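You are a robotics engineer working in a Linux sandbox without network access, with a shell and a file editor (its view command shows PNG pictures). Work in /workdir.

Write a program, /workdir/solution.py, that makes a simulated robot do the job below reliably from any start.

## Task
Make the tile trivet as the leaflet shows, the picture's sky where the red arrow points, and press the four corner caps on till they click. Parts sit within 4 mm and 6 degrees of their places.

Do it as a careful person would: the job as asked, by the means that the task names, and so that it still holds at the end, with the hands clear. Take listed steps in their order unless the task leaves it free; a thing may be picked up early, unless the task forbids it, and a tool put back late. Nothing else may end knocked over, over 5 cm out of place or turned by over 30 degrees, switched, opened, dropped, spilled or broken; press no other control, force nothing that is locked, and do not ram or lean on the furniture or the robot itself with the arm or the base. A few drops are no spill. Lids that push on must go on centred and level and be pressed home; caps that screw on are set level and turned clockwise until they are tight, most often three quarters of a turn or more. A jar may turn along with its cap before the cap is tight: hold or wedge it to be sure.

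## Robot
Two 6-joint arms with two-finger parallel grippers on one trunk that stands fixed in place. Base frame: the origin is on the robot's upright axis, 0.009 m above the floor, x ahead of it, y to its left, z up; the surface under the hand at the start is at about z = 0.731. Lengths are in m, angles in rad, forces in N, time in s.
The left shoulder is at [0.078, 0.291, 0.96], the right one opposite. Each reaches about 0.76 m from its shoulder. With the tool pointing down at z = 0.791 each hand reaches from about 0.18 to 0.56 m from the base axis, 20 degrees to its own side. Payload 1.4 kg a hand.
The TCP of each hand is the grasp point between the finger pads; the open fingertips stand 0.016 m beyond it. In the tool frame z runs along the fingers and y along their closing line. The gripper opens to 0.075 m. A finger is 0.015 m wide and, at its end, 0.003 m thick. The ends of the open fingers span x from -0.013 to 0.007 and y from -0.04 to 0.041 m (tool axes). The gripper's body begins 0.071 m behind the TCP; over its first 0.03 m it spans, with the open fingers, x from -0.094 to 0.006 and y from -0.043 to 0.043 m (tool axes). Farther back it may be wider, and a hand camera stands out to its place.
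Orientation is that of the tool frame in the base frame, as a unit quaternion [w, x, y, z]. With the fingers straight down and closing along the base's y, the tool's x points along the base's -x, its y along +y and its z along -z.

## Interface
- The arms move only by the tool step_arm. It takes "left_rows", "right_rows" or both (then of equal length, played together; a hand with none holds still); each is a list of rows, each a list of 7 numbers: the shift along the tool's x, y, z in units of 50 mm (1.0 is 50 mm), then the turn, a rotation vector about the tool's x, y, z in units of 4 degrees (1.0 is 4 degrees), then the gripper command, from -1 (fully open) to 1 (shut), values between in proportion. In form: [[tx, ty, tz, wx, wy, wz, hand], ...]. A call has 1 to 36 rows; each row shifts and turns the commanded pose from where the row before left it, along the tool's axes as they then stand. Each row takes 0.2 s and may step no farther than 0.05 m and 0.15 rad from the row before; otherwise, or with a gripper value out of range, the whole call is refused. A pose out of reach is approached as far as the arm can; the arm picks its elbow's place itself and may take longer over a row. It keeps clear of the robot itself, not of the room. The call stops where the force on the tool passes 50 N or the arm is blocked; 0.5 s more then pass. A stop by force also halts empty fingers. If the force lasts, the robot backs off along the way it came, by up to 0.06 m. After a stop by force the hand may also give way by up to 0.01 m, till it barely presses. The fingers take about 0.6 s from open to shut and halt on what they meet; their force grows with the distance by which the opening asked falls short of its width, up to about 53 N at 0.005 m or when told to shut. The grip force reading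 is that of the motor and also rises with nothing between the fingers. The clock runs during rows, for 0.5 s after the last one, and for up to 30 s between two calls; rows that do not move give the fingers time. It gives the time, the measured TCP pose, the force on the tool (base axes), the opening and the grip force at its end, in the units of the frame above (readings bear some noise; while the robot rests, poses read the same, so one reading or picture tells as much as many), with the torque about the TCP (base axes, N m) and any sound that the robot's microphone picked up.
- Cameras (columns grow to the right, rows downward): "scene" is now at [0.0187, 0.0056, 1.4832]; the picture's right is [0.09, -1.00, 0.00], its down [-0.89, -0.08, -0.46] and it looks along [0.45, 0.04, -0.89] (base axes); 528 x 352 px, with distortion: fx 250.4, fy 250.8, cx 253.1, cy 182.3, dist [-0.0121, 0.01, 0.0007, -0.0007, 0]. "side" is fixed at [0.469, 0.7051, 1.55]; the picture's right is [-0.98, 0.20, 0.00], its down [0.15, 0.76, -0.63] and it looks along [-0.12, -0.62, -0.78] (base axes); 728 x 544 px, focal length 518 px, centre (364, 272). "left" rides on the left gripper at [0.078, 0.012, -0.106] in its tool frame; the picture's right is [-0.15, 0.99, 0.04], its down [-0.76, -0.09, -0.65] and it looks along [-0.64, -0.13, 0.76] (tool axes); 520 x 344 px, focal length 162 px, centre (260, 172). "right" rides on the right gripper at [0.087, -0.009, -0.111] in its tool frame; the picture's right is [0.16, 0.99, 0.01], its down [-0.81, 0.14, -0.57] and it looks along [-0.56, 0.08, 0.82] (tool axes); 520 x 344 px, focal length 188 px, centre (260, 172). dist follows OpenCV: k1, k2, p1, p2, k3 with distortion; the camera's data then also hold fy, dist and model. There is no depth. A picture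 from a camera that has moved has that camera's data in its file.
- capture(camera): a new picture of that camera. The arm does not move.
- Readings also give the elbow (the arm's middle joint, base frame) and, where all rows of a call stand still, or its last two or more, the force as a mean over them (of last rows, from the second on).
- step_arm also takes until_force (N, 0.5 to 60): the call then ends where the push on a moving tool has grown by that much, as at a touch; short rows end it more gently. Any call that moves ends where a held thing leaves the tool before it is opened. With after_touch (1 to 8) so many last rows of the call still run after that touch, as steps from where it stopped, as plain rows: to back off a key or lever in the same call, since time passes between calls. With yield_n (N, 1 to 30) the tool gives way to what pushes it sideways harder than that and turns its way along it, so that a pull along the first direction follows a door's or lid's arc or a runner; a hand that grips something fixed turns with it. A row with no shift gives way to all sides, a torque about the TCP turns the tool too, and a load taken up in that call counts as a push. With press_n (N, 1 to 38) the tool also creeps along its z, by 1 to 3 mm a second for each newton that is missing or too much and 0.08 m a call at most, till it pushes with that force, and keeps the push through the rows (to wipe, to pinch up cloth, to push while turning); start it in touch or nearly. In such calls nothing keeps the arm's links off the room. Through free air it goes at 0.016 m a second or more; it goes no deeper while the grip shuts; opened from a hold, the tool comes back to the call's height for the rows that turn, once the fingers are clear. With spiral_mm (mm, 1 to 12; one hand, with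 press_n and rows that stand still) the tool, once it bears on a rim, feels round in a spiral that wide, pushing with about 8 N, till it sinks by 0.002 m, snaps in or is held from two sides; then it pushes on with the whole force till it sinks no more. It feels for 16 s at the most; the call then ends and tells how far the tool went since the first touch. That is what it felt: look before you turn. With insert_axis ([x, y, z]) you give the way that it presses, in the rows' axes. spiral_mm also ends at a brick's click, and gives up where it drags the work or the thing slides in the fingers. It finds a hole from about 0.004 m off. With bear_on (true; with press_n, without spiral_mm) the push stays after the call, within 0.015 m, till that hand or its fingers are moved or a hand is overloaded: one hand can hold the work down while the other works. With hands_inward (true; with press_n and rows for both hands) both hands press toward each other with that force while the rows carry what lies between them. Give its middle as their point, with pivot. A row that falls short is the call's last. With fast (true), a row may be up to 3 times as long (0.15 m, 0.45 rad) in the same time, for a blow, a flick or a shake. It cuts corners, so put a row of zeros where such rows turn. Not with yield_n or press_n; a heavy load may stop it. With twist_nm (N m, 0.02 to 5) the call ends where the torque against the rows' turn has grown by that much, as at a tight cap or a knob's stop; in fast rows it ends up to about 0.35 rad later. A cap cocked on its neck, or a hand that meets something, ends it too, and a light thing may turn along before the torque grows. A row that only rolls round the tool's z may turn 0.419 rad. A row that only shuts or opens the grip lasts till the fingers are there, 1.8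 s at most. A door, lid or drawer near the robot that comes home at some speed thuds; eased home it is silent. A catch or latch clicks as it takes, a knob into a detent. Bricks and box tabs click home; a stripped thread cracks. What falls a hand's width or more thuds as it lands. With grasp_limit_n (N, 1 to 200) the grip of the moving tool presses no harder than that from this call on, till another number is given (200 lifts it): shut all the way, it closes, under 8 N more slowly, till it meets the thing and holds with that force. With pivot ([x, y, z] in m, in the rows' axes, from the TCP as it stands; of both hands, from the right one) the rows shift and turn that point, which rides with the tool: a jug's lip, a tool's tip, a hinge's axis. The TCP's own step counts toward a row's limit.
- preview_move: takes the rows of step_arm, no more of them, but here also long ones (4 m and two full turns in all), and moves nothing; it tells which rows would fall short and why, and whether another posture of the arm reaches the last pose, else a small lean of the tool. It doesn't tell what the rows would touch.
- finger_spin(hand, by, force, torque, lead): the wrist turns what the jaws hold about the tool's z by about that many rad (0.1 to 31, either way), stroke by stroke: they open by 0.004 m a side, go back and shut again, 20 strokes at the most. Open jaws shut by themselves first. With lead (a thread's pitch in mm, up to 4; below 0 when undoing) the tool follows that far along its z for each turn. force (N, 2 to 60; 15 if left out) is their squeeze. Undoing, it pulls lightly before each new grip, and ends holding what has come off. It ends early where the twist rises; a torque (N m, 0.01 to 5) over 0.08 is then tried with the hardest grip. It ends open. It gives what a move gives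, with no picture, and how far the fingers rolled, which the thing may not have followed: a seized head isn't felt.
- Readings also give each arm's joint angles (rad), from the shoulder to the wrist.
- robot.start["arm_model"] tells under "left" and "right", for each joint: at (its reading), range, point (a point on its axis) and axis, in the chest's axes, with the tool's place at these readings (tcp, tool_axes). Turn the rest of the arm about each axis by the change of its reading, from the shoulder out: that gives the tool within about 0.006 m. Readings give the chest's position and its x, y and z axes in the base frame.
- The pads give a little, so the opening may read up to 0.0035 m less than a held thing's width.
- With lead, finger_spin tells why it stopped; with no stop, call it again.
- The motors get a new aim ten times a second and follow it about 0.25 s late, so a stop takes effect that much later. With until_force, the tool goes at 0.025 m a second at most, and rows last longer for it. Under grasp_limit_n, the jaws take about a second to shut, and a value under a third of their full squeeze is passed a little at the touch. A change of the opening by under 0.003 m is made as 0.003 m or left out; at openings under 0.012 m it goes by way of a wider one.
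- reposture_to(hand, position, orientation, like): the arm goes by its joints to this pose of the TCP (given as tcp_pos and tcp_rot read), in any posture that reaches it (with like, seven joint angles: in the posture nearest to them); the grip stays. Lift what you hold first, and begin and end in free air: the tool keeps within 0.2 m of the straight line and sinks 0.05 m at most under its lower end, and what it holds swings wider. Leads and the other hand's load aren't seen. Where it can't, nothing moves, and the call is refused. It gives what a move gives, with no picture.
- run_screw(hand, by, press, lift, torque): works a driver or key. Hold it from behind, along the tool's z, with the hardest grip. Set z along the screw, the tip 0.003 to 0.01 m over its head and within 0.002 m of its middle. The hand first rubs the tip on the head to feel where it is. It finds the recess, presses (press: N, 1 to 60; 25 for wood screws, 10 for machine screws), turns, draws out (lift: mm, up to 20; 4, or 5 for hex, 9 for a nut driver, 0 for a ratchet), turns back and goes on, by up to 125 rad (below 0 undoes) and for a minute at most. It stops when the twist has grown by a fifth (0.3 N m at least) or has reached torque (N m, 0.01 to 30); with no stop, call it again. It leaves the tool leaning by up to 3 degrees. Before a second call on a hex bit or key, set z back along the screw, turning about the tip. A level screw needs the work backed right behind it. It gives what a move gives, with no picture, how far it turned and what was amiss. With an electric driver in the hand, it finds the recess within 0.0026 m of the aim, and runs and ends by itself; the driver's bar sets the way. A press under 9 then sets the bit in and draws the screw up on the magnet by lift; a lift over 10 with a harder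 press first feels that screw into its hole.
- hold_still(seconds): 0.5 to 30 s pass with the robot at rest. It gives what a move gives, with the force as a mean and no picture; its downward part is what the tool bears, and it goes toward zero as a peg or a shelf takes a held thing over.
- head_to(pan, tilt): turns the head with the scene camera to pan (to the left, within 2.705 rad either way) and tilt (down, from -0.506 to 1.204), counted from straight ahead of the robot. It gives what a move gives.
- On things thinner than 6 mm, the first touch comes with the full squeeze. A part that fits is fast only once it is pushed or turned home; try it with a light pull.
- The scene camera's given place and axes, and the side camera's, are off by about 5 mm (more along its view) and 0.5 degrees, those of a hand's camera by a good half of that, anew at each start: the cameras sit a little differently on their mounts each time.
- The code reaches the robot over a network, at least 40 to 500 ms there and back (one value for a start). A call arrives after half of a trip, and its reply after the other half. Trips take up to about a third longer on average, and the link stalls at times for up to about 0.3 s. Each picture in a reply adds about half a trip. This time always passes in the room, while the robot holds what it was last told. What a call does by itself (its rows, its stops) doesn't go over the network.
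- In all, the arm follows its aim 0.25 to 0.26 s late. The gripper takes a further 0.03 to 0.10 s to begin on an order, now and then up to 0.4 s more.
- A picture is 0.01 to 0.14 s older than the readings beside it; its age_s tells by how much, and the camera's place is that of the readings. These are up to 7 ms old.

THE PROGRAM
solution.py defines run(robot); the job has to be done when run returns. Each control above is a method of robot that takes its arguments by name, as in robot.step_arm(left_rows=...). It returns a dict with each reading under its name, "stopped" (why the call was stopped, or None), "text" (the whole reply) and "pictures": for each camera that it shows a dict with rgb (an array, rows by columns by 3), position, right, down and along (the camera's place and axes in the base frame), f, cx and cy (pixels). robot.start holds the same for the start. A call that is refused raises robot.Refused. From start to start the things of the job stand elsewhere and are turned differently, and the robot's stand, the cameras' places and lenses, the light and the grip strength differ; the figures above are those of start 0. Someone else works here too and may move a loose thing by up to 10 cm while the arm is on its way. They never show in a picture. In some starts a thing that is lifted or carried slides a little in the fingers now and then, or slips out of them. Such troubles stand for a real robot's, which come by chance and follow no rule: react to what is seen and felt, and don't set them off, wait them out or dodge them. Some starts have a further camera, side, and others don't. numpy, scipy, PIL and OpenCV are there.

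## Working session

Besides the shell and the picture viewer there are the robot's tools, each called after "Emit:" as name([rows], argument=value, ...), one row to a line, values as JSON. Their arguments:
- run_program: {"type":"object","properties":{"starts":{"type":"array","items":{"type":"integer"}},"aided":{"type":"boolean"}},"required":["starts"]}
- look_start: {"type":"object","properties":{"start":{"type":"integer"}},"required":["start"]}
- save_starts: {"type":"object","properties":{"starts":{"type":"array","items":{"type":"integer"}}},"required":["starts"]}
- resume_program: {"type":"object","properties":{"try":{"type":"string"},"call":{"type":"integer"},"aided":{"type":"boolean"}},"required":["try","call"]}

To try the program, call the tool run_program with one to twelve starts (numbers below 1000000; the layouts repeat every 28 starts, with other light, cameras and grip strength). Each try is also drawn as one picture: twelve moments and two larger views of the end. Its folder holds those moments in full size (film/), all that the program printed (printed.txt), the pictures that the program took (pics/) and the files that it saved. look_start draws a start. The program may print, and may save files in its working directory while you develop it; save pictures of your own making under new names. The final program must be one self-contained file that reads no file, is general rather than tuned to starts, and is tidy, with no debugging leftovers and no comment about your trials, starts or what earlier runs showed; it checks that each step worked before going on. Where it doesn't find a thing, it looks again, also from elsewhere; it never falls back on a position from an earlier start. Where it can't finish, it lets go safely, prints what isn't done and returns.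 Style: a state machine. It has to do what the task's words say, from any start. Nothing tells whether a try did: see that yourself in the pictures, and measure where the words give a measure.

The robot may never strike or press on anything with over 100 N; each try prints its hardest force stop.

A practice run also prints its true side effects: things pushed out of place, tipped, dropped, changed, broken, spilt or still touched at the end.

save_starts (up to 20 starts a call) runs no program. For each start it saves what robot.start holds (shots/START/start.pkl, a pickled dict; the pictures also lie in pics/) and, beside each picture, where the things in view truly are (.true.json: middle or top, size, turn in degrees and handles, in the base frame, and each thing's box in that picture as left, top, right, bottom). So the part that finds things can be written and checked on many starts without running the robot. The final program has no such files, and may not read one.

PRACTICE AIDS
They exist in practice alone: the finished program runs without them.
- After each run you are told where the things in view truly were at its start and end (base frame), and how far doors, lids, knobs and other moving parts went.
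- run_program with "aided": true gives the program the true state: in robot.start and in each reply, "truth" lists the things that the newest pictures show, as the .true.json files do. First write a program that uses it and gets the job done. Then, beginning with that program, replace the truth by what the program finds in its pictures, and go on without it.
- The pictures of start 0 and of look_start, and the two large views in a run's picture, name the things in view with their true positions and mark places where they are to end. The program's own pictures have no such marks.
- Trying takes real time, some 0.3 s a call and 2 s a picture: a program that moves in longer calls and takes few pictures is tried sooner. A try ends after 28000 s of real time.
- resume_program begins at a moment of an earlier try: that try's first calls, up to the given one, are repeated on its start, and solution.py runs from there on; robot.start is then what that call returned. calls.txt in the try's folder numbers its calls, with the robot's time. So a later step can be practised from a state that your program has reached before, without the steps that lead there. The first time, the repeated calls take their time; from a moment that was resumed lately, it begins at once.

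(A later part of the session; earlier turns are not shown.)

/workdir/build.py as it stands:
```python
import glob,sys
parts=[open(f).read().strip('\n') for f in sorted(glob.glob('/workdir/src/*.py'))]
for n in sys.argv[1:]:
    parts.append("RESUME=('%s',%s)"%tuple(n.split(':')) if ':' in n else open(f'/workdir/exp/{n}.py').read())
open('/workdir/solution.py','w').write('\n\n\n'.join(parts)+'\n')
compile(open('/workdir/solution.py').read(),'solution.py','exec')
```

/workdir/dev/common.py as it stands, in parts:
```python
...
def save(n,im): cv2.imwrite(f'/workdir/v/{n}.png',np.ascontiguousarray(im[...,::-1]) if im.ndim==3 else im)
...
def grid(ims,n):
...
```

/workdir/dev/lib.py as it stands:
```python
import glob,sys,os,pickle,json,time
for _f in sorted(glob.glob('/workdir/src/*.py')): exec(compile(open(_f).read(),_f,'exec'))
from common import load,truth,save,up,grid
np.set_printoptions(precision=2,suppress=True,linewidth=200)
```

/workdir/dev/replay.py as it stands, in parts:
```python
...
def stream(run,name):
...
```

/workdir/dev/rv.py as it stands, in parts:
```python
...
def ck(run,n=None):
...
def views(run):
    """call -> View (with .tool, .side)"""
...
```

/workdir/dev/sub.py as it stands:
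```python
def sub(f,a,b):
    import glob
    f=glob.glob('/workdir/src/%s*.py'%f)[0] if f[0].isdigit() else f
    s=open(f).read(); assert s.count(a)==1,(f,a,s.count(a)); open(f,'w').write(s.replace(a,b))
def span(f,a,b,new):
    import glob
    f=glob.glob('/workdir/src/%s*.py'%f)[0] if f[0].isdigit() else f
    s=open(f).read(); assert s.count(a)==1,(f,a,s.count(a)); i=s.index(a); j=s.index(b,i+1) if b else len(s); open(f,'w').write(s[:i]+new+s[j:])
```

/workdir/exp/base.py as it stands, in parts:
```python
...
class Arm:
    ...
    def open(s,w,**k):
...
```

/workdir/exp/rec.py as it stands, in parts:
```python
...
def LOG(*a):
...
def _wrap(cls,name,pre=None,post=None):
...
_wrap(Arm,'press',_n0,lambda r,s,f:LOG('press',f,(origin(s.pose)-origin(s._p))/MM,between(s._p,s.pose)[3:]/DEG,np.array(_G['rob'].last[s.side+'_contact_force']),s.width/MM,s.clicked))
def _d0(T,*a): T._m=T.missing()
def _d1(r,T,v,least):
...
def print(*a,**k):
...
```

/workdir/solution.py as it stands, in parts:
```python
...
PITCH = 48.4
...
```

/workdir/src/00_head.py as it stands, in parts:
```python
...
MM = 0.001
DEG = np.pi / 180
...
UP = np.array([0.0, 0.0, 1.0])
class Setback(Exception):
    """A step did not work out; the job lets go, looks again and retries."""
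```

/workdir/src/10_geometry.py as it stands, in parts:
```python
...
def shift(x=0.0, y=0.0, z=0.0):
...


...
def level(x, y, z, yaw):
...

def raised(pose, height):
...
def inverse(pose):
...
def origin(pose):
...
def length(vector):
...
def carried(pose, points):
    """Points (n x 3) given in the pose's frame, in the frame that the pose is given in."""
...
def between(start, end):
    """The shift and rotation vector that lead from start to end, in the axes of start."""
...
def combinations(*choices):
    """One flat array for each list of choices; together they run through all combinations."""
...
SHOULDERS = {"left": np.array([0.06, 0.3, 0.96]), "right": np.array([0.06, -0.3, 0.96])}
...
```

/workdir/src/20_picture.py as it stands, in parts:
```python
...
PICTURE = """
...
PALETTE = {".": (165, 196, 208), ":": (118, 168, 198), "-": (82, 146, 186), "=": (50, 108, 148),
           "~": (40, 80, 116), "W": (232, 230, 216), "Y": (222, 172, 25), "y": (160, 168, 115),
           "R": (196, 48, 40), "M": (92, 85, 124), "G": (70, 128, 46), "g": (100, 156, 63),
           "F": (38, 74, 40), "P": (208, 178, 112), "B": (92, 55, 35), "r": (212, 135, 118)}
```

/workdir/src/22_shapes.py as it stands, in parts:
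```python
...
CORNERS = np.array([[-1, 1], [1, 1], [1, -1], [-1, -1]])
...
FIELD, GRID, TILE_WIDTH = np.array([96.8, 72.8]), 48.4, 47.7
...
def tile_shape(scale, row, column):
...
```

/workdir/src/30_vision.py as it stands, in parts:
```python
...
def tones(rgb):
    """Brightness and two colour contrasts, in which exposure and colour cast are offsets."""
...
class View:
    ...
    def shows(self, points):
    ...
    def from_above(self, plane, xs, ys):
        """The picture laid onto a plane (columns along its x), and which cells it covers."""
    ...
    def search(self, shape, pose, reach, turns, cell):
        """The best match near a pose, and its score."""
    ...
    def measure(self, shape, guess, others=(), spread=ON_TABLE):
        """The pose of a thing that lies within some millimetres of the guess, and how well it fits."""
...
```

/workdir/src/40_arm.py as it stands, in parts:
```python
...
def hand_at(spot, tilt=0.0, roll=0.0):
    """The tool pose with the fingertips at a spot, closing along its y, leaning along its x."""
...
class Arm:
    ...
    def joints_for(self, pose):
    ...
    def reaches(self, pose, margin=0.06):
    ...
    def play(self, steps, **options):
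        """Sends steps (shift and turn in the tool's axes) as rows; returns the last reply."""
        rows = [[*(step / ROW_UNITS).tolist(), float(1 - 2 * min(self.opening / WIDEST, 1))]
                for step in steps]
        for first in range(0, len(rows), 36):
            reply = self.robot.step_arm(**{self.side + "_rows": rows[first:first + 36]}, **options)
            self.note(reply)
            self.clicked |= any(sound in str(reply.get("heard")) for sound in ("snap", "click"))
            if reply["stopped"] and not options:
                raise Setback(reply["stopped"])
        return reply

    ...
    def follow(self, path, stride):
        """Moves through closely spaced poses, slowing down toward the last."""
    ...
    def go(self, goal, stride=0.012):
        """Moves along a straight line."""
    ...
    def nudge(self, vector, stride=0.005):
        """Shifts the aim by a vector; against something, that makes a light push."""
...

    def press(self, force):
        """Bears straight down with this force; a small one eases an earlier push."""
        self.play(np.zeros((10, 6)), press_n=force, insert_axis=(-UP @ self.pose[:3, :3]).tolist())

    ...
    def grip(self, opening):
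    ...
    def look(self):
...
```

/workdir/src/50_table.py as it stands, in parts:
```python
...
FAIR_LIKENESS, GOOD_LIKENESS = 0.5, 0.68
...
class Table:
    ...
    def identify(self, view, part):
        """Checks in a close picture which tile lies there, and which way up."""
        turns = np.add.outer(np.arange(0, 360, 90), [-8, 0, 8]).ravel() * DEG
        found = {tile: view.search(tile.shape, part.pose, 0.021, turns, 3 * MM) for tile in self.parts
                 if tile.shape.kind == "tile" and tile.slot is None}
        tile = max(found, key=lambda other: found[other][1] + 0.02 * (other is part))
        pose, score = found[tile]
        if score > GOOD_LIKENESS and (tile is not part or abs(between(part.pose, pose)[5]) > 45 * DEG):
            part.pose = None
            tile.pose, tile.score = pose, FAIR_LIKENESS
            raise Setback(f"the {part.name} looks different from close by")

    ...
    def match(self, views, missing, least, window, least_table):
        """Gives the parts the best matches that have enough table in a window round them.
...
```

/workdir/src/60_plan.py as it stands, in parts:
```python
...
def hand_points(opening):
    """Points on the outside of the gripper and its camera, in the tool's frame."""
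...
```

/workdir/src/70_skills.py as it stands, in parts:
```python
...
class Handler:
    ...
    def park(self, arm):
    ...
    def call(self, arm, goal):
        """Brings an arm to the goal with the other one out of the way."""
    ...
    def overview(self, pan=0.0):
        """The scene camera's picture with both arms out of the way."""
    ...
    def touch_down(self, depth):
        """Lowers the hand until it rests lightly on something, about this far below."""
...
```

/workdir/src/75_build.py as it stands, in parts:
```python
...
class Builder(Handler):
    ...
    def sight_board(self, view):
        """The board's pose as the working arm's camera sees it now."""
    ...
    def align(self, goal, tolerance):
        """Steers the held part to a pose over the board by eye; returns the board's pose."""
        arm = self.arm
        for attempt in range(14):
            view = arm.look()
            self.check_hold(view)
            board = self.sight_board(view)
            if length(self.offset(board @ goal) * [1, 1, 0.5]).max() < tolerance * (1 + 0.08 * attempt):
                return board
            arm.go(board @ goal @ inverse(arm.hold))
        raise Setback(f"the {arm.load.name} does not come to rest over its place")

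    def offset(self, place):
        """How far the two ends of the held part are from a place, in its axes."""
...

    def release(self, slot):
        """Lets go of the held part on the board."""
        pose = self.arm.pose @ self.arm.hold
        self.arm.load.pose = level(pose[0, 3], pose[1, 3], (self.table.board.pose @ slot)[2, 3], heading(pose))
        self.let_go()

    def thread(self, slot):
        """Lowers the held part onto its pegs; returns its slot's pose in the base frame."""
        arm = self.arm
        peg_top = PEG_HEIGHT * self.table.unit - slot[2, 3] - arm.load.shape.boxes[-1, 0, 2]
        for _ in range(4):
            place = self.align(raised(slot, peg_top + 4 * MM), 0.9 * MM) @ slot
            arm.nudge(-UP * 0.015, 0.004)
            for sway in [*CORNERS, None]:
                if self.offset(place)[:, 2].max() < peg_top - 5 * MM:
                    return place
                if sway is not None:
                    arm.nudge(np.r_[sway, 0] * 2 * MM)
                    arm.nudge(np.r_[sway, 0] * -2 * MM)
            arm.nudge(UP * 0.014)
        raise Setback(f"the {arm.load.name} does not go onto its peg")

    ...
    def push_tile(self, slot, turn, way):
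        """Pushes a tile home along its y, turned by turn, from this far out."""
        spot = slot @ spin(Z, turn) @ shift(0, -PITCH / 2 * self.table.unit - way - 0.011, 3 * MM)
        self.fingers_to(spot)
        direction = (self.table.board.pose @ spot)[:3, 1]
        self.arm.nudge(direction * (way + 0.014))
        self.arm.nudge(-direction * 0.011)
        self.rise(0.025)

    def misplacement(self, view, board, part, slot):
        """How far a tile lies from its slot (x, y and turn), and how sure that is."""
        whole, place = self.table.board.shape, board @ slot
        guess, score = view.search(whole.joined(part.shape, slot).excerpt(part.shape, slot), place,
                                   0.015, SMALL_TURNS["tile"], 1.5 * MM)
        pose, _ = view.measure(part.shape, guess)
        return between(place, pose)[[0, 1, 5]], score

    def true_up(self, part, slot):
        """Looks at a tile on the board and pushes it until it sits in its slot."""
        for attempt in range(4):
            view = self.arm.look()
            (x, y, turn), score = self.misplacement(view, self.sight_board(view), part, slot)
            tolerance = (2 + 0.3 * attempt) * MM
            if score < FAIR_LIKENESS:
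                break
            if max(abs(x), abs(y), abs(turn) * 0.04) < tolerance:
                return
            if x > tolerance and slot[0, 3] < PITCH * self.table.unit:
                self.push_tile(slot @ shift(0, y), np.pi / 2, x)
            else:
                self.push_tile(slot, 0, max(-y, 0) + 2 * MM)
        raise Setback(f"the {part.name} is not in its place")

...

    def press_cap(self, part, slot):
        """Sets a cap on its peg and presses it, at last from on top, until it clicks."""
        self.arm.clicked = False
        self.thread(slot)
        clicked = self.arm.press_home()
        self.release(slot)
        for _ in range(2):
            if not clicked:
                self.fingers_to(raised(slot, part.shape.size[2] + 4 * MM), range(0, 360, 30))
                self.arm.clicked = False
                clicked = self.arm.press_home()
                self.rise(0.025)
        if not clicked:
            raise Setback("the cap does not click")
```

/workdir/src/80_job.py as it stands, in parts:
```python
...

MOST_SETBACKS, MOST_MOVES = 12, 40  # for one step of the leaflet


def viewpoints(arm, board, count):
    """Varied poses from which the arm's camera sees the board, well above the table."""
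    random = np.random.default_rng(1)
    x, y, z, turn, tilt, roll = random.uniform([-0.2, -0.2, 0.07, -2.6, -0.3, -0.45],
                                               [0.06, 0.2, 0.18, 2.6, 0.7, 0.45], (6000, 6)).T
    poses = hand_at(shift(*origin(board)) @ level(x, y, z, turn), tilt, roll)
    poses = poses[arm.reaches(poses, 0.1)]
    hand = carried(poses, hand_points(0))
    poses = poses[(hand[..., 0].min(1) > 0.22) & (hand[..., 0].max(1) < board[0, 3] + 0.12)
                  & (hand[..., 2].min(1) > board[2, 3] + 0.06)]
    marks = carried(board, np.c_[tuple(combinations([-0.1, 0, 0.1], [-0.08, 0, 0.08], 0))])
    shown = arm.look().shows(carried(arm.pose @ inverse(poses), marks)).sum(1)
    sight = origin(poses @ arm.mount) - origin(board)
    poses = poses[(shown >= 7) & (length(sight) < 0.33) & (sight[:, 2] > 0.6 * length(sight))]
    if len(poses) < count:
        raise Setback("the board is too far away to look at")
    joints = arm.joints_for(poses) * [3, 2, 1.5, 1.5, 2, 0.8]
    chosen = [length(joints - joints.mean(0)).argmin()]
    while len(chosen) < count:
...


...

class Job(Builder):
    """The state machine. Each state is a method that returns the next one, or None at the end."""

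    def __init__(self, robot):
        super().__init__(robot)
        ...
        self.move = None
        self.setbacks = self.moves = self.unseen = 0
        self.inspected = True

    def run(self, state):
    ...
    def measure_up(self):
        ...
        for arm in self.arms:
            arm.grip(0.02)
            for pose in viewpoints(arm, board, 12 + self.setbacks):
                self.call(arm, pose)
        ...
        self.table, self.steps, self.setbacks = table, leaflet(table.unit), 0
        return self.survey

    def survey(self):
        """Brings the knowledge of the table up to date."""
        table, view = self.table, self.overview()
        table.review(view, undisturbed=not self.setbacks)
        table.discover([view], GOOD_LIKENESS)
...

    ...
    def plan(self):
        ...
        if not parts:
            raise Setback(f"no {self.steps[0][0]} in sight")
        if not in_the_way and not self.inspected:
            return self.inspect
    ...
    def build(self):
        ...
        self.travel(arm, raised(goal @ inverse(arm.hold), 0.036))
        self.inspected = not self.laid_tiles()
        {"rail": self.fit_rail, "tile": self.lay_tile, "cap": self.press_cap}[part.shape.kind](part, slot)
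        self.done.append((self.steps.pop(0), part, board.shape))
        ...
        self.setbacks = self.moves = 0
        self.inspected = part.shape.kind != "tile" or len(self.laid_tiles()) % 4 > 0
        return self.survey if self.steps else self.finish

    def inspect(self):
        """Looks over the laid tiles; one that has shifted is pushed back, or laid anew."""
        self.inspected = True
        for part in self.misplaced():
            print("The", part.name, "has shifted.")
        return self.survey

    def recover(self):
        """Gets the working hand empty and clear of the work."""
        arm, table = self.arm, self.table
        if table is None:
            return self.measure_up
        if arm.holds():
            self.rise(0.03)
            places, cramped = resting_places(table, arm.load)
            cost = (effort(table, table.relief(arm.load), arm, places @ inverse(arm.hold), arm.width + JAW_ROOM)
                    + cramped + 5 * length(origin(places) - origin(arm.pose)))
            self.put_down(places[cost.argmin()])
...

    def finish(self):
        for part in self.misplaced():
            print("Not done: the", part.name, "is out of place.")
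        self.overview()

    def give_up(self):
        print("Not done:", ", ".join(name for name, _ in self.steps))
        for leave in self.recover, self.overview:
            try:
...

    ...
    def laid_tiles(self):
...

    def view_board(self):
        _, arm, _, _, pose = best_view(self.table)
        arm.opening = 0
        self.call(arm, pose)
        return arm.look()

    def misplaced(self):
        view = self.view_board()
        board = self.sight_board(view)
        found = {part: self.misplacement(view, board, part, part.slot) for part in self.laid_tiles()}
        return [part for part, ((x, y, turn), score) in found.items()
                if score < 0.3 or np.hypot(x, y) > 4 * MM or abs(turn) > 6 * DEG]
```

```bash
cd /workdir && grep -h "STATE  move" runs/017_start18/log.txt | tr -s ' ' | awk '$1>480 && $1<1240' | grep "tile 4" ; cd dev; cat > b4.py <<'E'
from b1 import *
run='017_start0'; V=views(run); F=stream(run,'fits.pkl'); T=ck(run)['table']; u=T.unit
ims=[]
for n in 966,968,996,1036:
    f=[f for f in F if abs(f[0]-n)<=1 and f[1]=='tile'][0]
    ims.append(V[f[0]].from_above(f[6]@shift(z=10*u),(np.arange(-24,24,1/6)+1/12)*u,-(np.arange(-24,24,1/6)+1/12)*u)[0].astype('u1'))
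ims.append(cv2.resize(T.parts[11].shape.look[6:-6,6:-6][::-1].astype('u1'),(288,288),interpolation=0))
V=views('017_start18'); ims=ims[1:]
ims+=[cv2.resize(V[n].rgb[30:290,130:390].astype('u1'),(288,288)) for n in (813,815,817,825)]
save('a',grid(ims,4))
E
python b4.py
```

```text
485 STATE move 5.39 right tile 4 of row 1 [ 614.8 -303.1] 168 -> [ 340. -100.] -120 tilt -20.0
509 STATE move 0.17 left tile 4 of row 1 [342.3 -95.5] -120 -> [450.2 -8.3] -109 tilt -5.0
788 STATE move 2.97 left tile 4 of row 2 [566.8 240.9] 159 -> [412.8 3.5] -109 tilt -10.0
846 STATE move 0.54 left tile 4 of row 2 [301.1 -82.3] 60 -> [412.7 3.6] -109 tilt 10.0
881 STATE move 0.05 left tile 4 of row 2 [ 361.3 -102.3] 60 -> [412.3 3.7] -109 tilt -0.0
1130 STATE move 0.05 left tile 4 of row 3 [470. 374.] 117 -> [363.2 25.6] -107 tilt -0.0
1166 STATE move 0.05 left tile 4 of row 3 [320.4 -82.1] 0 -> [365.4 19.6] -107 tilt -0.0
1199 STATE move 0.05 left tile 4 of row 3 [300.1 -81.3] -30 -> [359.4 28.1] -109 tilt -0.0
1229 STATE move 0.05 left tile 4 of row 3 [320.1 -80.1] -90 -> [359.2 28.3] -109 tilt -0.0
```

View /workdir/v/a.png

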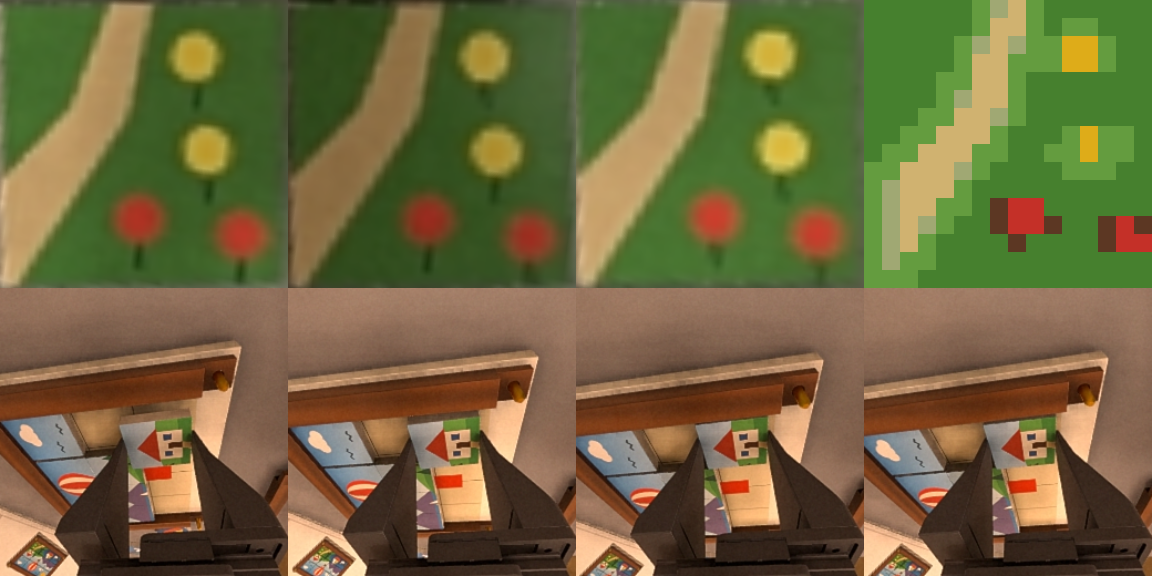

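```bash
cd /workdir/dev && cat > tex2.py <<'E'
from rv import *
import lib,re
def closeups(run):
    V=views(run); F=stream(run,'fits.pkl'); T=ck(run)['table']; u=T.unit; out={}
    for l in open(f'/workdir/runs/{run}/log.txt'):
        m=re.match(r'(\d+) +STATE  move.*tile (\d) of row (\d)',l)
        if m:
            n,c,r=map(int,m.groups()); f=[f for f in F if f[0]>n and f[1]=='tile'][0]
            if n<1300: out.setdefault((r-1,c-1),[]).append((V[f[0]],f[6],u))
    return out
A=closeups('017_start0'); B=closeups('017_start18')
keys=list(PALETTE); pal=np.array([PALETTE[k] for k in keys],float); rows=[['']*4 for _ in range(48)]; full=np.zeros((48*6,64*6,3))
g=(np.arange(-24,24,.5)+.25)*(23.4/24)
for (r,c) in A:
    old=tile_shape(1,r,c).look[6:-6,6:-6][::-1]; old=cv2.resize(old,(96,96)); acc=0; W=1e-6; acc=old*W
    for v,p,u in A[r,c]+B.get((r,c),[]):
        im,seen=v.from_above(p@shift(z=10*u),g*u,-g*u); w=seen[...,None]*1.
        gain=(old*w).sum((0,1))/(im*w).sum((0,1)); acc=acc+im*gain*w; W=W+w
    im=acc/W; full[96*r:96*r+96,96*c:96*c+96]=im
    sm=cv2.resize(im,(16,16),interpolation=cv2.INTER_AREA)
    d=length((tones(sm)[:,:,None]-tones(pal))*[2,1,1]).argmin(2)
    for i in range(16): rows[16*r+i][c]=''.join(keys[k] for k in d[i])
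new='\n'+'\n'.join(''.join(x) for x in rows)+'\n'; open('picture2.txt','w').write(new)
ims=[full.clip(0,255).astype('u1')]
for P in lib.PICTURE,new:
    lib.PICTURE=P
    print([round(float(np.mean([v.search(tile_shape(u/MM,*k),p,.003,[0],1.5*MM)[1] for v,p,u in A[k]+B.get(k,[])])),2) for k in sorted(A)])
    ims.append(cv2.resize(np.array([[PALETTE[ch] for ch in l] for l in P.split()],'u1'),None,fx=6,fy=6,interpolation=0))
save('a',grid(ims,3))
E
python tex2.py
```

```text
[0.94, 0.93, 0.96, 0.89, 0.87, 0.82, 0.82, 0.95, 0.88, 0.92, 0.93, 0.85]
[0.95, 0.92, 0.97, 0.89, 0.87, 0.83, 0.81, 0.95, 0.87, 0.93, 0.93, 0.88]
```

View /workdir/v/a.png

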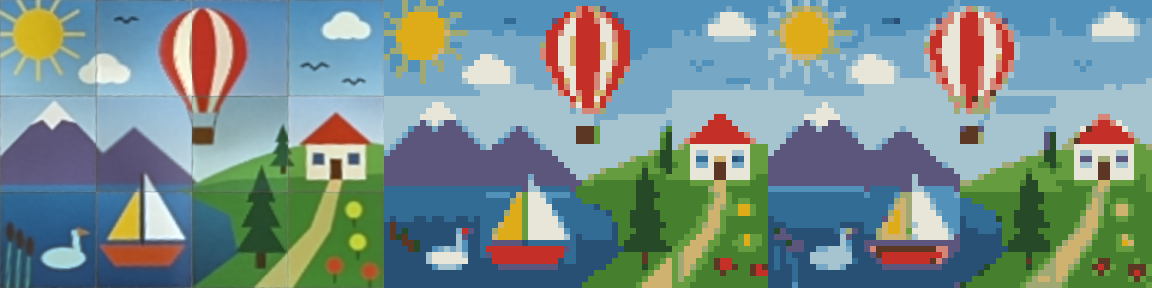

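```bash
cd /workdir/dev && python - <<'E'
from sub import *
import lib
old=lib.PICTURE.split(); new=open('picture2.txt').read().split()
sub('20',lib.PICTURE,'\n'+'\n'.join(a if i<32 else a[:48]+b[48:] for i,(a,b) in enumerate(zip(old,new)))+'\n')
sub('40','''            if reply["stopped"] and not options:
''','''            if reply["stopped"] and not options:
                self.lead = np.zeros(6)
''')
sub('40','''    def press(self, force):''','''    def stir(self, radius):
        """Leads the aim round a level spiral, out and back in."""
        angle = np.linspace(0, 4 * np.pi, 60)
        out = radius * np.sin(angle / 4)
        self.follow(shift(out * np.cos(angle), out * np.sin(angle)) @ self.pose, 0.005)

    def press(self, force):''')
span('75','            arm.go(board @ goal @ inverse(arm.hold))','        raise Setback','''            for _ in range(2):
                if self.miss(board @ goal) > tolerance:
                    arm.go(board @ goal @ inverse(arm.hold))
''')
sub('75','length(self.offset(board @ goal) * [1, 1, 0.5]).max() < tolerance * (1 + 0.08 * attempt)','self.miss(board @ goal) < tolerance * (1 + 0.15 * attempt)')
sub('75','for attempt in range(14):','for attempt in range(10):')
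sub('75','''    def release(self, slot):''','''    def miss(self, place):
        return length(self.offset(place) * [1, 1, 0.4]).max()

    def release(self, slot):''')
span('75','            for sway in [*CORNERS, None]:','            arm.nudge(UP * 0.014)','''            for radius in 4 * MM, 7 * MM, 10 * MM, 13 * MM:
                if self.offset(place)[:, 2].max() > peg_top - 5 * MM:
                    arm.stir(radius)
            if self.offset(place)[:, 2].max() < peg_top - 5 * MM:
                return place
''')
sub('75','-PITCH / 2 * self.table.unit - way','-TILE_WIDTH / 2 * self.table.unit - way')
sub('75','''        pose, _ = view.measure(part.shape, guess)
        return between(place, pose)[[0, 1, 5]], score''','''        pose, share = view.measure(part.shape, guess)
        return between(place, pose if share > 0.7 else guess)[[0, 1, 5]], score''')
span('75','        for attempt in range(4):\n            view = self.arm.look()','    def press_cap','''        for tolerance in np.array([1.8, 2.2, 2.6, 3, 3.5]) * MM:
            view = self.arm.look()
            (x, y, turn), score = self.misplacement(view, self.sight_board(view), part, slot)
            if score < FAIR_LIKENESS:
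                break
            if max(abs(x), abs(y), abs(turn) * 0.04) < tolerance:
                return
            if x > tolerance and slot[0, 3] < TILE_WIDTH * self.table.unit:
                self.push_tile(slot @ shift(0, y), np.pi / 2, x)
            else:
                self.push_tile(slot, 0, max(-y, 0) + 2 * MM)
        raise Setback(f"the {part.name} is not in its place")

    def slide_in(self, start, way):
        """Slides a row's last tile up along the right rail, past its neighbour's corner."""
        arm, right, up = self.arm, start[:3, 0], start[:3, 1]
        arm.nudge(right * 9 * MM)
        for _ in range(3):
            arm.nudge(up * 0.02)
            if self.offset(start)[:, 1].mean() > 0.012:
                arm.nudge(up * (way - 0.02))
                return
            arm.nudge(-up * 0.02)
            arm.nudge(right * 4 * MM)
        raise Setback("the row's last tile does not go in")

    def lay_tile(self, part, slot):
        """Sets a tile against its neighbour or rail, short of its place, and pushes it home."""
        width, short = TILE_WIDTH * self.table.unit, 0.013
        column = round(slot[0, 3] / width + 1.5)
        start = slot @ (shift(-4 * MM, -width - 8 * MM) if column == 3 else shift(4 * MM, -short))
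        self.align(raised(start, 0.019), 2 * MM)
        board = self.align(raised(start, 2.5 * MM), 1.3 * MM)
        if column == 3:
            self.slide_in(board @ start, (slot - start)[1, 3] - short)
        else:
            self.arm.nudge(board[:3, 0] * -9 * MM)
        self.touch_down(1 * MM)
        _, y, height = self.offset(board @ slot).mean(0)
        if height > 5 * MM:
            raise Setback(f"the {part.name} rests on something")
        self.release(slot)
        self.push_tile(slot, 0, -y)
        if column == 2:
            self.push_tile(slot, np.pi / 2, 0)
        self.true_up(part, slot)

''')
span('80','def viewpoints(arm, board, count):','class Job','''def lookouts(arm, board):
    """Poses well above the table from which the arm's camera sees the board, the best first."""
    random = np.random.default_rng(1)
    x, y, z, turn, tilt, roll = random.uniform([-0.2, -0.2, 0.07, -2.6, -0.3, -0.45],
                                               [0.06, 0.2, 0.18, 2.6, 0.7, 0.45], (8000, 6)).T
    poses = hand_at(shift(*origin(board)) @ level(x, y, z, turn), tilt, roll)
    poses = poses[arm.reaches(poses, 0.1)]
    hand = carried(poses, hand_points(0))
    poses = poses[(hand[..., 0].min(1) > 0.22) & (hand[..., 0].max(1) < board[0, 3] + 0.12)
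                  & (hand[..., 2].min(1) > board[2, 3] + 0.06)]
    marks = carried(board, np.c_[tuple(combinations(np.linspace(-0.1, 0.1, 7), np.linspace(-0.08, 0.08, 5), 0))])
    arm.grip(0)
    shown = arm.look().shows(carried(arm.pose @ inverse(poses), marks)).mean(1)
    sight = origin(poses @ arm.mount) - origin(board)
    good = (shown > 0.8) & (length(sight) < 0.33) & (sight[:, 2] > 0.6 * length(sight))
    if not good.any():
        raise Setback("the board is too far away to look at")
    return poses[good][(length(sight) + length(sight[:, :2]) - 10 * shown)[good].argsort()]


def varied(arm, poses, count):
    """So many of the poses, with postures as different as can be."""
    joints = arm.joints_for(poses) * [3, 2, 1.5, 1.5, 2, 0.8]
    chosen = [length(joints - joints.mean(0)).argmin()]
    while len(chosen) < count:
        chosen.append(length(joints[:, None] - joints[chosen]).min(1).argmax())
    return poses[sorted(chosen, key=lambda index: joints[index, 5])]


''')
sub('80','''            arm.grip(0.02)
            for pose in viewpoints(arm, board, 12 + self.setbacks):''','''            for pose in varied(arm, lookouts(arm, board), 12 + self.setbacks):''')
sub('80','''        self.setbacks = self.moves = self.unseen = 0
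        self.inspected = True
''','''        self.setbacks = self.moves = self.unseen = self.inspections_due = 0
''')
sub('80','if not in_the_way and not self.inspected:','if not in_the_way and self.inspections_due and self.laid_tiles():')
sub('80','        self.inspected = not self.laid_tiles()\n','        self.inspections_due = MOST_INSPECTIONS\n')
sub('80','''        self.inspected = part.shape.kind != "tile" or len(self.laid_tiles()) % 4 > 0
''','''        if part.shape.kind != "tile" or len(self.laid_tiles()) % 4:
            self.inspections_due = 0  # only after a setback or a full row
''')
sub('80','MOST_SETBACKS, MOST_MOVES = 12, 40 ','MOST_SETBACKS, MOST_MOVES, MOST_INSPECTIONS = 12, 50, 4 ')
span('80','    def inspect(self):','    def recover','''    def inspect(self):
        """Looks over the laid tiles; one that has shifted is pushed back, one that is gone laid anew."""
        self.inspections_due -= 1
        board, (gone, shifted) = self.table.board, self.faults()
        in_front = [part for part in self.laid_tiles()[-4:] if part in shifted]
        if gone:
            while gone[0].slot is not None:
                step, part, board.shape = self.done.pop()
                part.pose, part.slot = board.pose @ part.slot, None
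                self.steps.insert(0, step)
        elif in_front:
            self.true_up(in_front[0], in_front[0].slot)
        else:
            self.inspections_due = 0
        return self.survey

''')
span('80','    def finish(self):','    def give_up','''    def finish(self):
        """Takes a last look at the trivet and clears the hands."""
        self.overview()
        for part in sum(self.faults(), []):
            print("Not done: the", part.name, "is out of its place")
        self.overview()

''')
span('80','    def view_board(self):',None,'''    def view_board(self):
        """A picture of the whole board from the nearer hand."""
        board = self.table.board.pose
        arm = min(self.arms, key=lambda arm: length(origin(board) - SHOULDERS[arm.side]))
        self.park(arm)
        self.call(arm, lookouts(arm, board)[0])
        return arm.look()

    def faults(self):
        """The laid tiles that are gone, and those that have shifted."""
        view = self.view_board()
        board, gone, shifted = self.sight_board(view), [], []
        for part in self.laid_tiles():
            (x, y, turn), score = self.misplacement(view, board, part, part.slot)
            if score < 0.3:
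                gone.append(part)
            elif np.hypot(x, y) > 4 * MM or abs(turn) > 6.5 * DEG:
                shifted.append(part)
        return gone, shifted
''')
sub('80','''        table, view = self.table, self.overview()
''','''        if not self.steps:
            return self.finish
        table, view = self.table, self.overview()
''')
sub('80','return self.survey if self.steps else self.finish','return self.survey')
sub('/workdir/exp/rec.py',"def _d0(T","""_wrap(Arm,'stir',_n0,lambda r,s,f:LOG('stir',f/MM,(origin(s.pose)-origin(s._p))/MM))
def _d0(T""")
E
cd .. && grep -n PITCH src/*.py; python build.py rec; ./lg 017_start0 1125 1280 'STATE|nudge|press|grip|!!' | cut -c1-130; ./lg 017_start18 1304 1343 'STATE  m|PRINT|nudge|go|search' | cut -c1-130 | head -40
```

```text
1125 STATE plan cap t=1545 real=1291
1125 STATE build cap t=1545 real=1293
1125 STATE move 0.0 left cap [318 -154] 0 -> [490.3 206.2] -85 tilt -0.0
1136 grip 0.0 13.8 [-1.3 0.1 1.7]
1141 press_cap
1147 nudge [0 0 -15] -> [-0.2 0.3 -12.1] [-0.1 -0.1 -0.1] [-1.6 1.4 4.6]
1148 !! None ['heard: snap']
1148 press 12 [-0.3 -0.6 -1.7] [0.1 0.2 0.4] [-1.3 1 10.1] 13.8 True
1149 press 1 [0.1 -0.3 0.9] [-0.1 0.1 0] [-0.3 0.9 3.5] 13.8 True
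1150 grip 19.8 19.8 [0.1 0.7 -0.1]
1152 STATE survey cap t=1592 real=1345
1155 STATE plan cap t=1596 real=1348
1155 STATE build cap t=1596 real=1348
1155 STATE move 0.49 right cap [430 -282] 0 -> [505.9 8.7] -85 tilt 10.0
1165 grip 0.0 13.8 [-0.3 0.1 -0.8]
1169 press_cap
1183 nudge [0 0 -15] -> [2.7 1.9 -4.2] [-0.3 0.3 -0.1] [0.7 -0.2 2.1]
1184 nudge [-2 2 0] -> [0.2 1.7 0.7] [-0.5 0.5 0.2] [1.7 0.7 2.6]
1185 nudge [2 -2 0] -> [-0.6 0.4 -0.9] [0.1 0.2 -0.5] [-1.6 -0.2 0.8]
1186 nudge [2 2 0] -> [0.9 0.6 -0.3] [0.4 -0.1 0.1] [-3.1 -0.9 3]
1187 nudge [-2 -2 0] -> [0.3 0 1] [-0.4 0.1 -0.1] [2.1 -0.3 3.8]
1188 nudge [2 -2 0] -> [0.8 -1.3 -0.3] [0 0.2 0] [0.3 0.6 2.8]
1189 nudge [-2 2 0] -> [-0.5 0.6 0.1] [-0.1 0.1 0.2] [0.4 0.1 1.3]
1190 nudge [-2 -2 0] -> [0 -0.2 0.3] [-0.5 0.2 0] [1.5 0 2.7]
1191 nudge [2 2 0] -> [-0.6 0.1 -0.8] [0.2 -0.1 0] [-1.5 -1.5 2.2]
1192 nudge [0 0 14] -> [-3.8 -1.3 6.6] [1.4 -0.6 0.2] [-1.7 -0.8 1.2]
1208 nudge [0 0 -15] -> [-0.4 1.1 -10.7] [-0.2 0.2 -0.1] [-1.2 0.1 0.6]
1209 press 12 [-1.1 2 -2.9] [0.5 0.7 -0.2] [-3 -4.7 8.3] 13.8 False
1210 !! None ['heard: snap']
1210 press 22 [0.5 0.2 -3.5] [1.1 1 -0.9] [-6.8 -5.9 17.8] 13.8 True
1211 press 1 [0.2 -0.8 2.9] [-0.8 0.1 1] [-1.2 -2.9 8.6] 13.8 True
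1212 grip 19.8 20.0 [1 -0.7 -0.6]
1214 STATE survey cap t=1659 real=1427
1217 STATE plan cap t=1664 real=1431
1217 STATE build cap t=1664 real=1432
1217 STATE move 0.0 left cap [545 261] 0 -> [354.4 -6.1] -84 tilt -0.0
1228 grip 0.0 13.8 [0 0 0.1]
1232 press_cap
1244 nudge [0 0 -15] -> [0.3 -0.5 -9.1] [-0.1 0 0] [-1.9 0 6.7]
1245 !! None ['heard: snap']
1245 press 12 [0.2 -0.1 -2.2] [0 0 -0.3] [-3 0.8 10.8] 13.8 True
1246 press 1 [0.1 -0.1 1.2] [0 0 0] [-0.4 0.3 4] 13.8 True
1247 grip 19.8 19.8 [0.2 0.8 -4.2]
1248 STATE survey cap t=1704 real=1474
1252 STATE plan cap t=1714 real=1480
1252 STATE build cap t=1714 real=1481
1252 STATE move 5.49 left cap [610 66] 0 -> [334.1 191.3] 76 tilt -30.0
1266 grip 0.0 13.6 [-0.3 0.1 -0.7]
1270 press_cap
1274 nudge [0 0 -15] -> [0.5 -0.1 -11.5] [0.3 0 0] [-1.5 -1.4 6.2]
1275 !! None ['heard: snap']
1275 press 12 [0.2 0 -1.4] [-0.1 0 0.1] [-2.8 -0.5 12.9] 13.6 True
1276 press 1 [0 0 0.7] [0 0 0] [0.1 -0.4 2.8] 13.6 True
1277 grip 19.6 19.6 [-0.6 0 -0.3]
1278 STATE finish t=1750 real=1522
1304 go [0 0 25] left [1 -0.9 0.6] [0 0 0]
1304 PRINT Setback: the tile 4 of row 3 is not in its place
1304 let_go
1306 go [0 0 25] left [1.4 -1.5 1.9] [-0.2 -0.1 0]
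1308 go [-0.3 0.2 2.1] left [-0.4 -0.9 -1.2] [0 0.4 0]
1311 go [-3.1 0.9 -1.5] left [-1 0.5 -0.4] [-0.1 0.1 -0.2]
1312 search tile [0 3 0] 0.56
1313 go [-0.9 -4 -29.4] left [0.7 -0.1 -1.2] [0.1 0.1 0]
1314 search tile [-4.5 1.5 0] 0.61
1315 go [1.7 0.8 -16.4] left [1.2 0.6 -6.2] [0.2 0 -0.5]
1316 go [1.2 0.6 -6.2] left [1.1 0.8 -5.7] [0 0 0.4]
1317 go [1.1 0.8 -5.7] left [1 0.6 -5.1] [0 0.1 0.3]
1318 go [1 0.6 -5.1] left [0.2 -0.1 -4.7] [0.1 -0.3 0.2]
1319 go [0.2 -0.1 -4.7] left [0.5 0.4 -4.5] [-0.1 -0.1 0.1]
1319 PRINT Setback: something is in the hand's way
1319 let_go
1321 go [0 0 25] left [-1.9 -1 22.2] [0 0.6 -0.2]
1322 go [-1.9 -1 22.2] left [-2.6 -1.1 6.3] [0.5 -0.1 -0.3]
1323 go [-2.6 -1.1 6.3] left [0.2 -0.6 1.8] [0 -0.2 -0.2]
1325 go [2.3 -1.1 -1.4] left [0.6 1.1 -0.7] [-0.2 -0.1 0.4]
1328 go [1.8 2.8 0.2] left [0 -0.3 -0.6] [0.1 -0.1 0]
1329 search tile [-1.5 0 0] 0.64
1330 go [-0.8 -1.4 -30.2] left [-1.9 -0.7 -2.2] [0 -0.1 0.4]
1331 search tile [-3 0 0] 0.63
1332 go [-2.4 -1.2 -2.7] left [0.9 0.9 1.1] [0.1 0 0.2]
1333 search tile [-4.5 0 0] 0.61
1334 go [1.3 1.3 -10.9] left [1.4 0.3 -0.2] [-0.1 0.1 -0.4]
1335 nudge [0 0 -5] -> [-0.1 -0.1 -4.2] [0.1 0 0.1] [-0.2 0.7 1.8]
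1336 nudge [0 0 -2] -> [0 0 0] [0 0 0] [-0.8 0.3 1.3]
1337 nudge [0 0 -9] -> [0.1 0.4 -1] [0 0 0] [-0.9 1.8 6.7]
1338 nudge [-21.4 18 0] -> [-5.9 3.6 0.5] [4.4 0.2 -0.6] [1.5 -1.1 4.1]
1339 go [0 0 30] left [13.9 -12.2 12.9] [4.4 -0.2 -0.4]
1340 go [13.9 -12.2 12.9] left [-0.8 -1 -1.2] [0.2 0.4 0]
1342 go [0.4 0.2 2.5] left [0.5 -0.9 -0.7] [-0.2 0.1 -0.1]
```

```bash
cd /workdir && ls && wc -l src/*.py && cat build.py && cat lg && ls runs 2>/dev/null | tail -5
```

```text
build.py
dev
exp
lg
pics
runs
shots
solution.py
src
start0
v
   25 src/00_head.py
  136 src/10_geometry.py
   57 src/20_picture.py
  152 src/22_shapes.py
  182 src/30_vision.py
  184 src/40_arm.py
  215 src/50_table.py
  207 src/60_plan.py
  150 src/70_skills.py
  192 src/75_build.py
  242 src/80_job.py
 1742 total
import glob,sys
parts=[open(f).read().strip('\n') for f in sorted(glob.glob('/workdir/src/*.py'))]
for n in sys.argv[1:]:
    parts.append("RESUME=('%s',%s)"%tuple(n.split(':')) if ':' in n else open(f'/workdir/exp/{n}.py').read())
open('/workdir/solution.py','w').write('\n\n\n'.join(parts)+'\n')
compile(open('/workdir/solution.py').read(),'solution.py','exec')
#!/bin/bash
# lg RUN from to [grep]
awk -v a=${2:-0} -v b=${3:-99999} '$1>=a && $1<=b' /workdir/runs/$1*/log.txt | sed 's/  */ /g; s/\[ /[/g; s/ \]/]/g; s/-0\.\([] ]\)/0\1/g; s/\.\([] ]\)/\1/g' | grep -E "${4:-.}" | cut -c1-200
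014_start21
015_start15
016_start15
017_start0
017_start18
```

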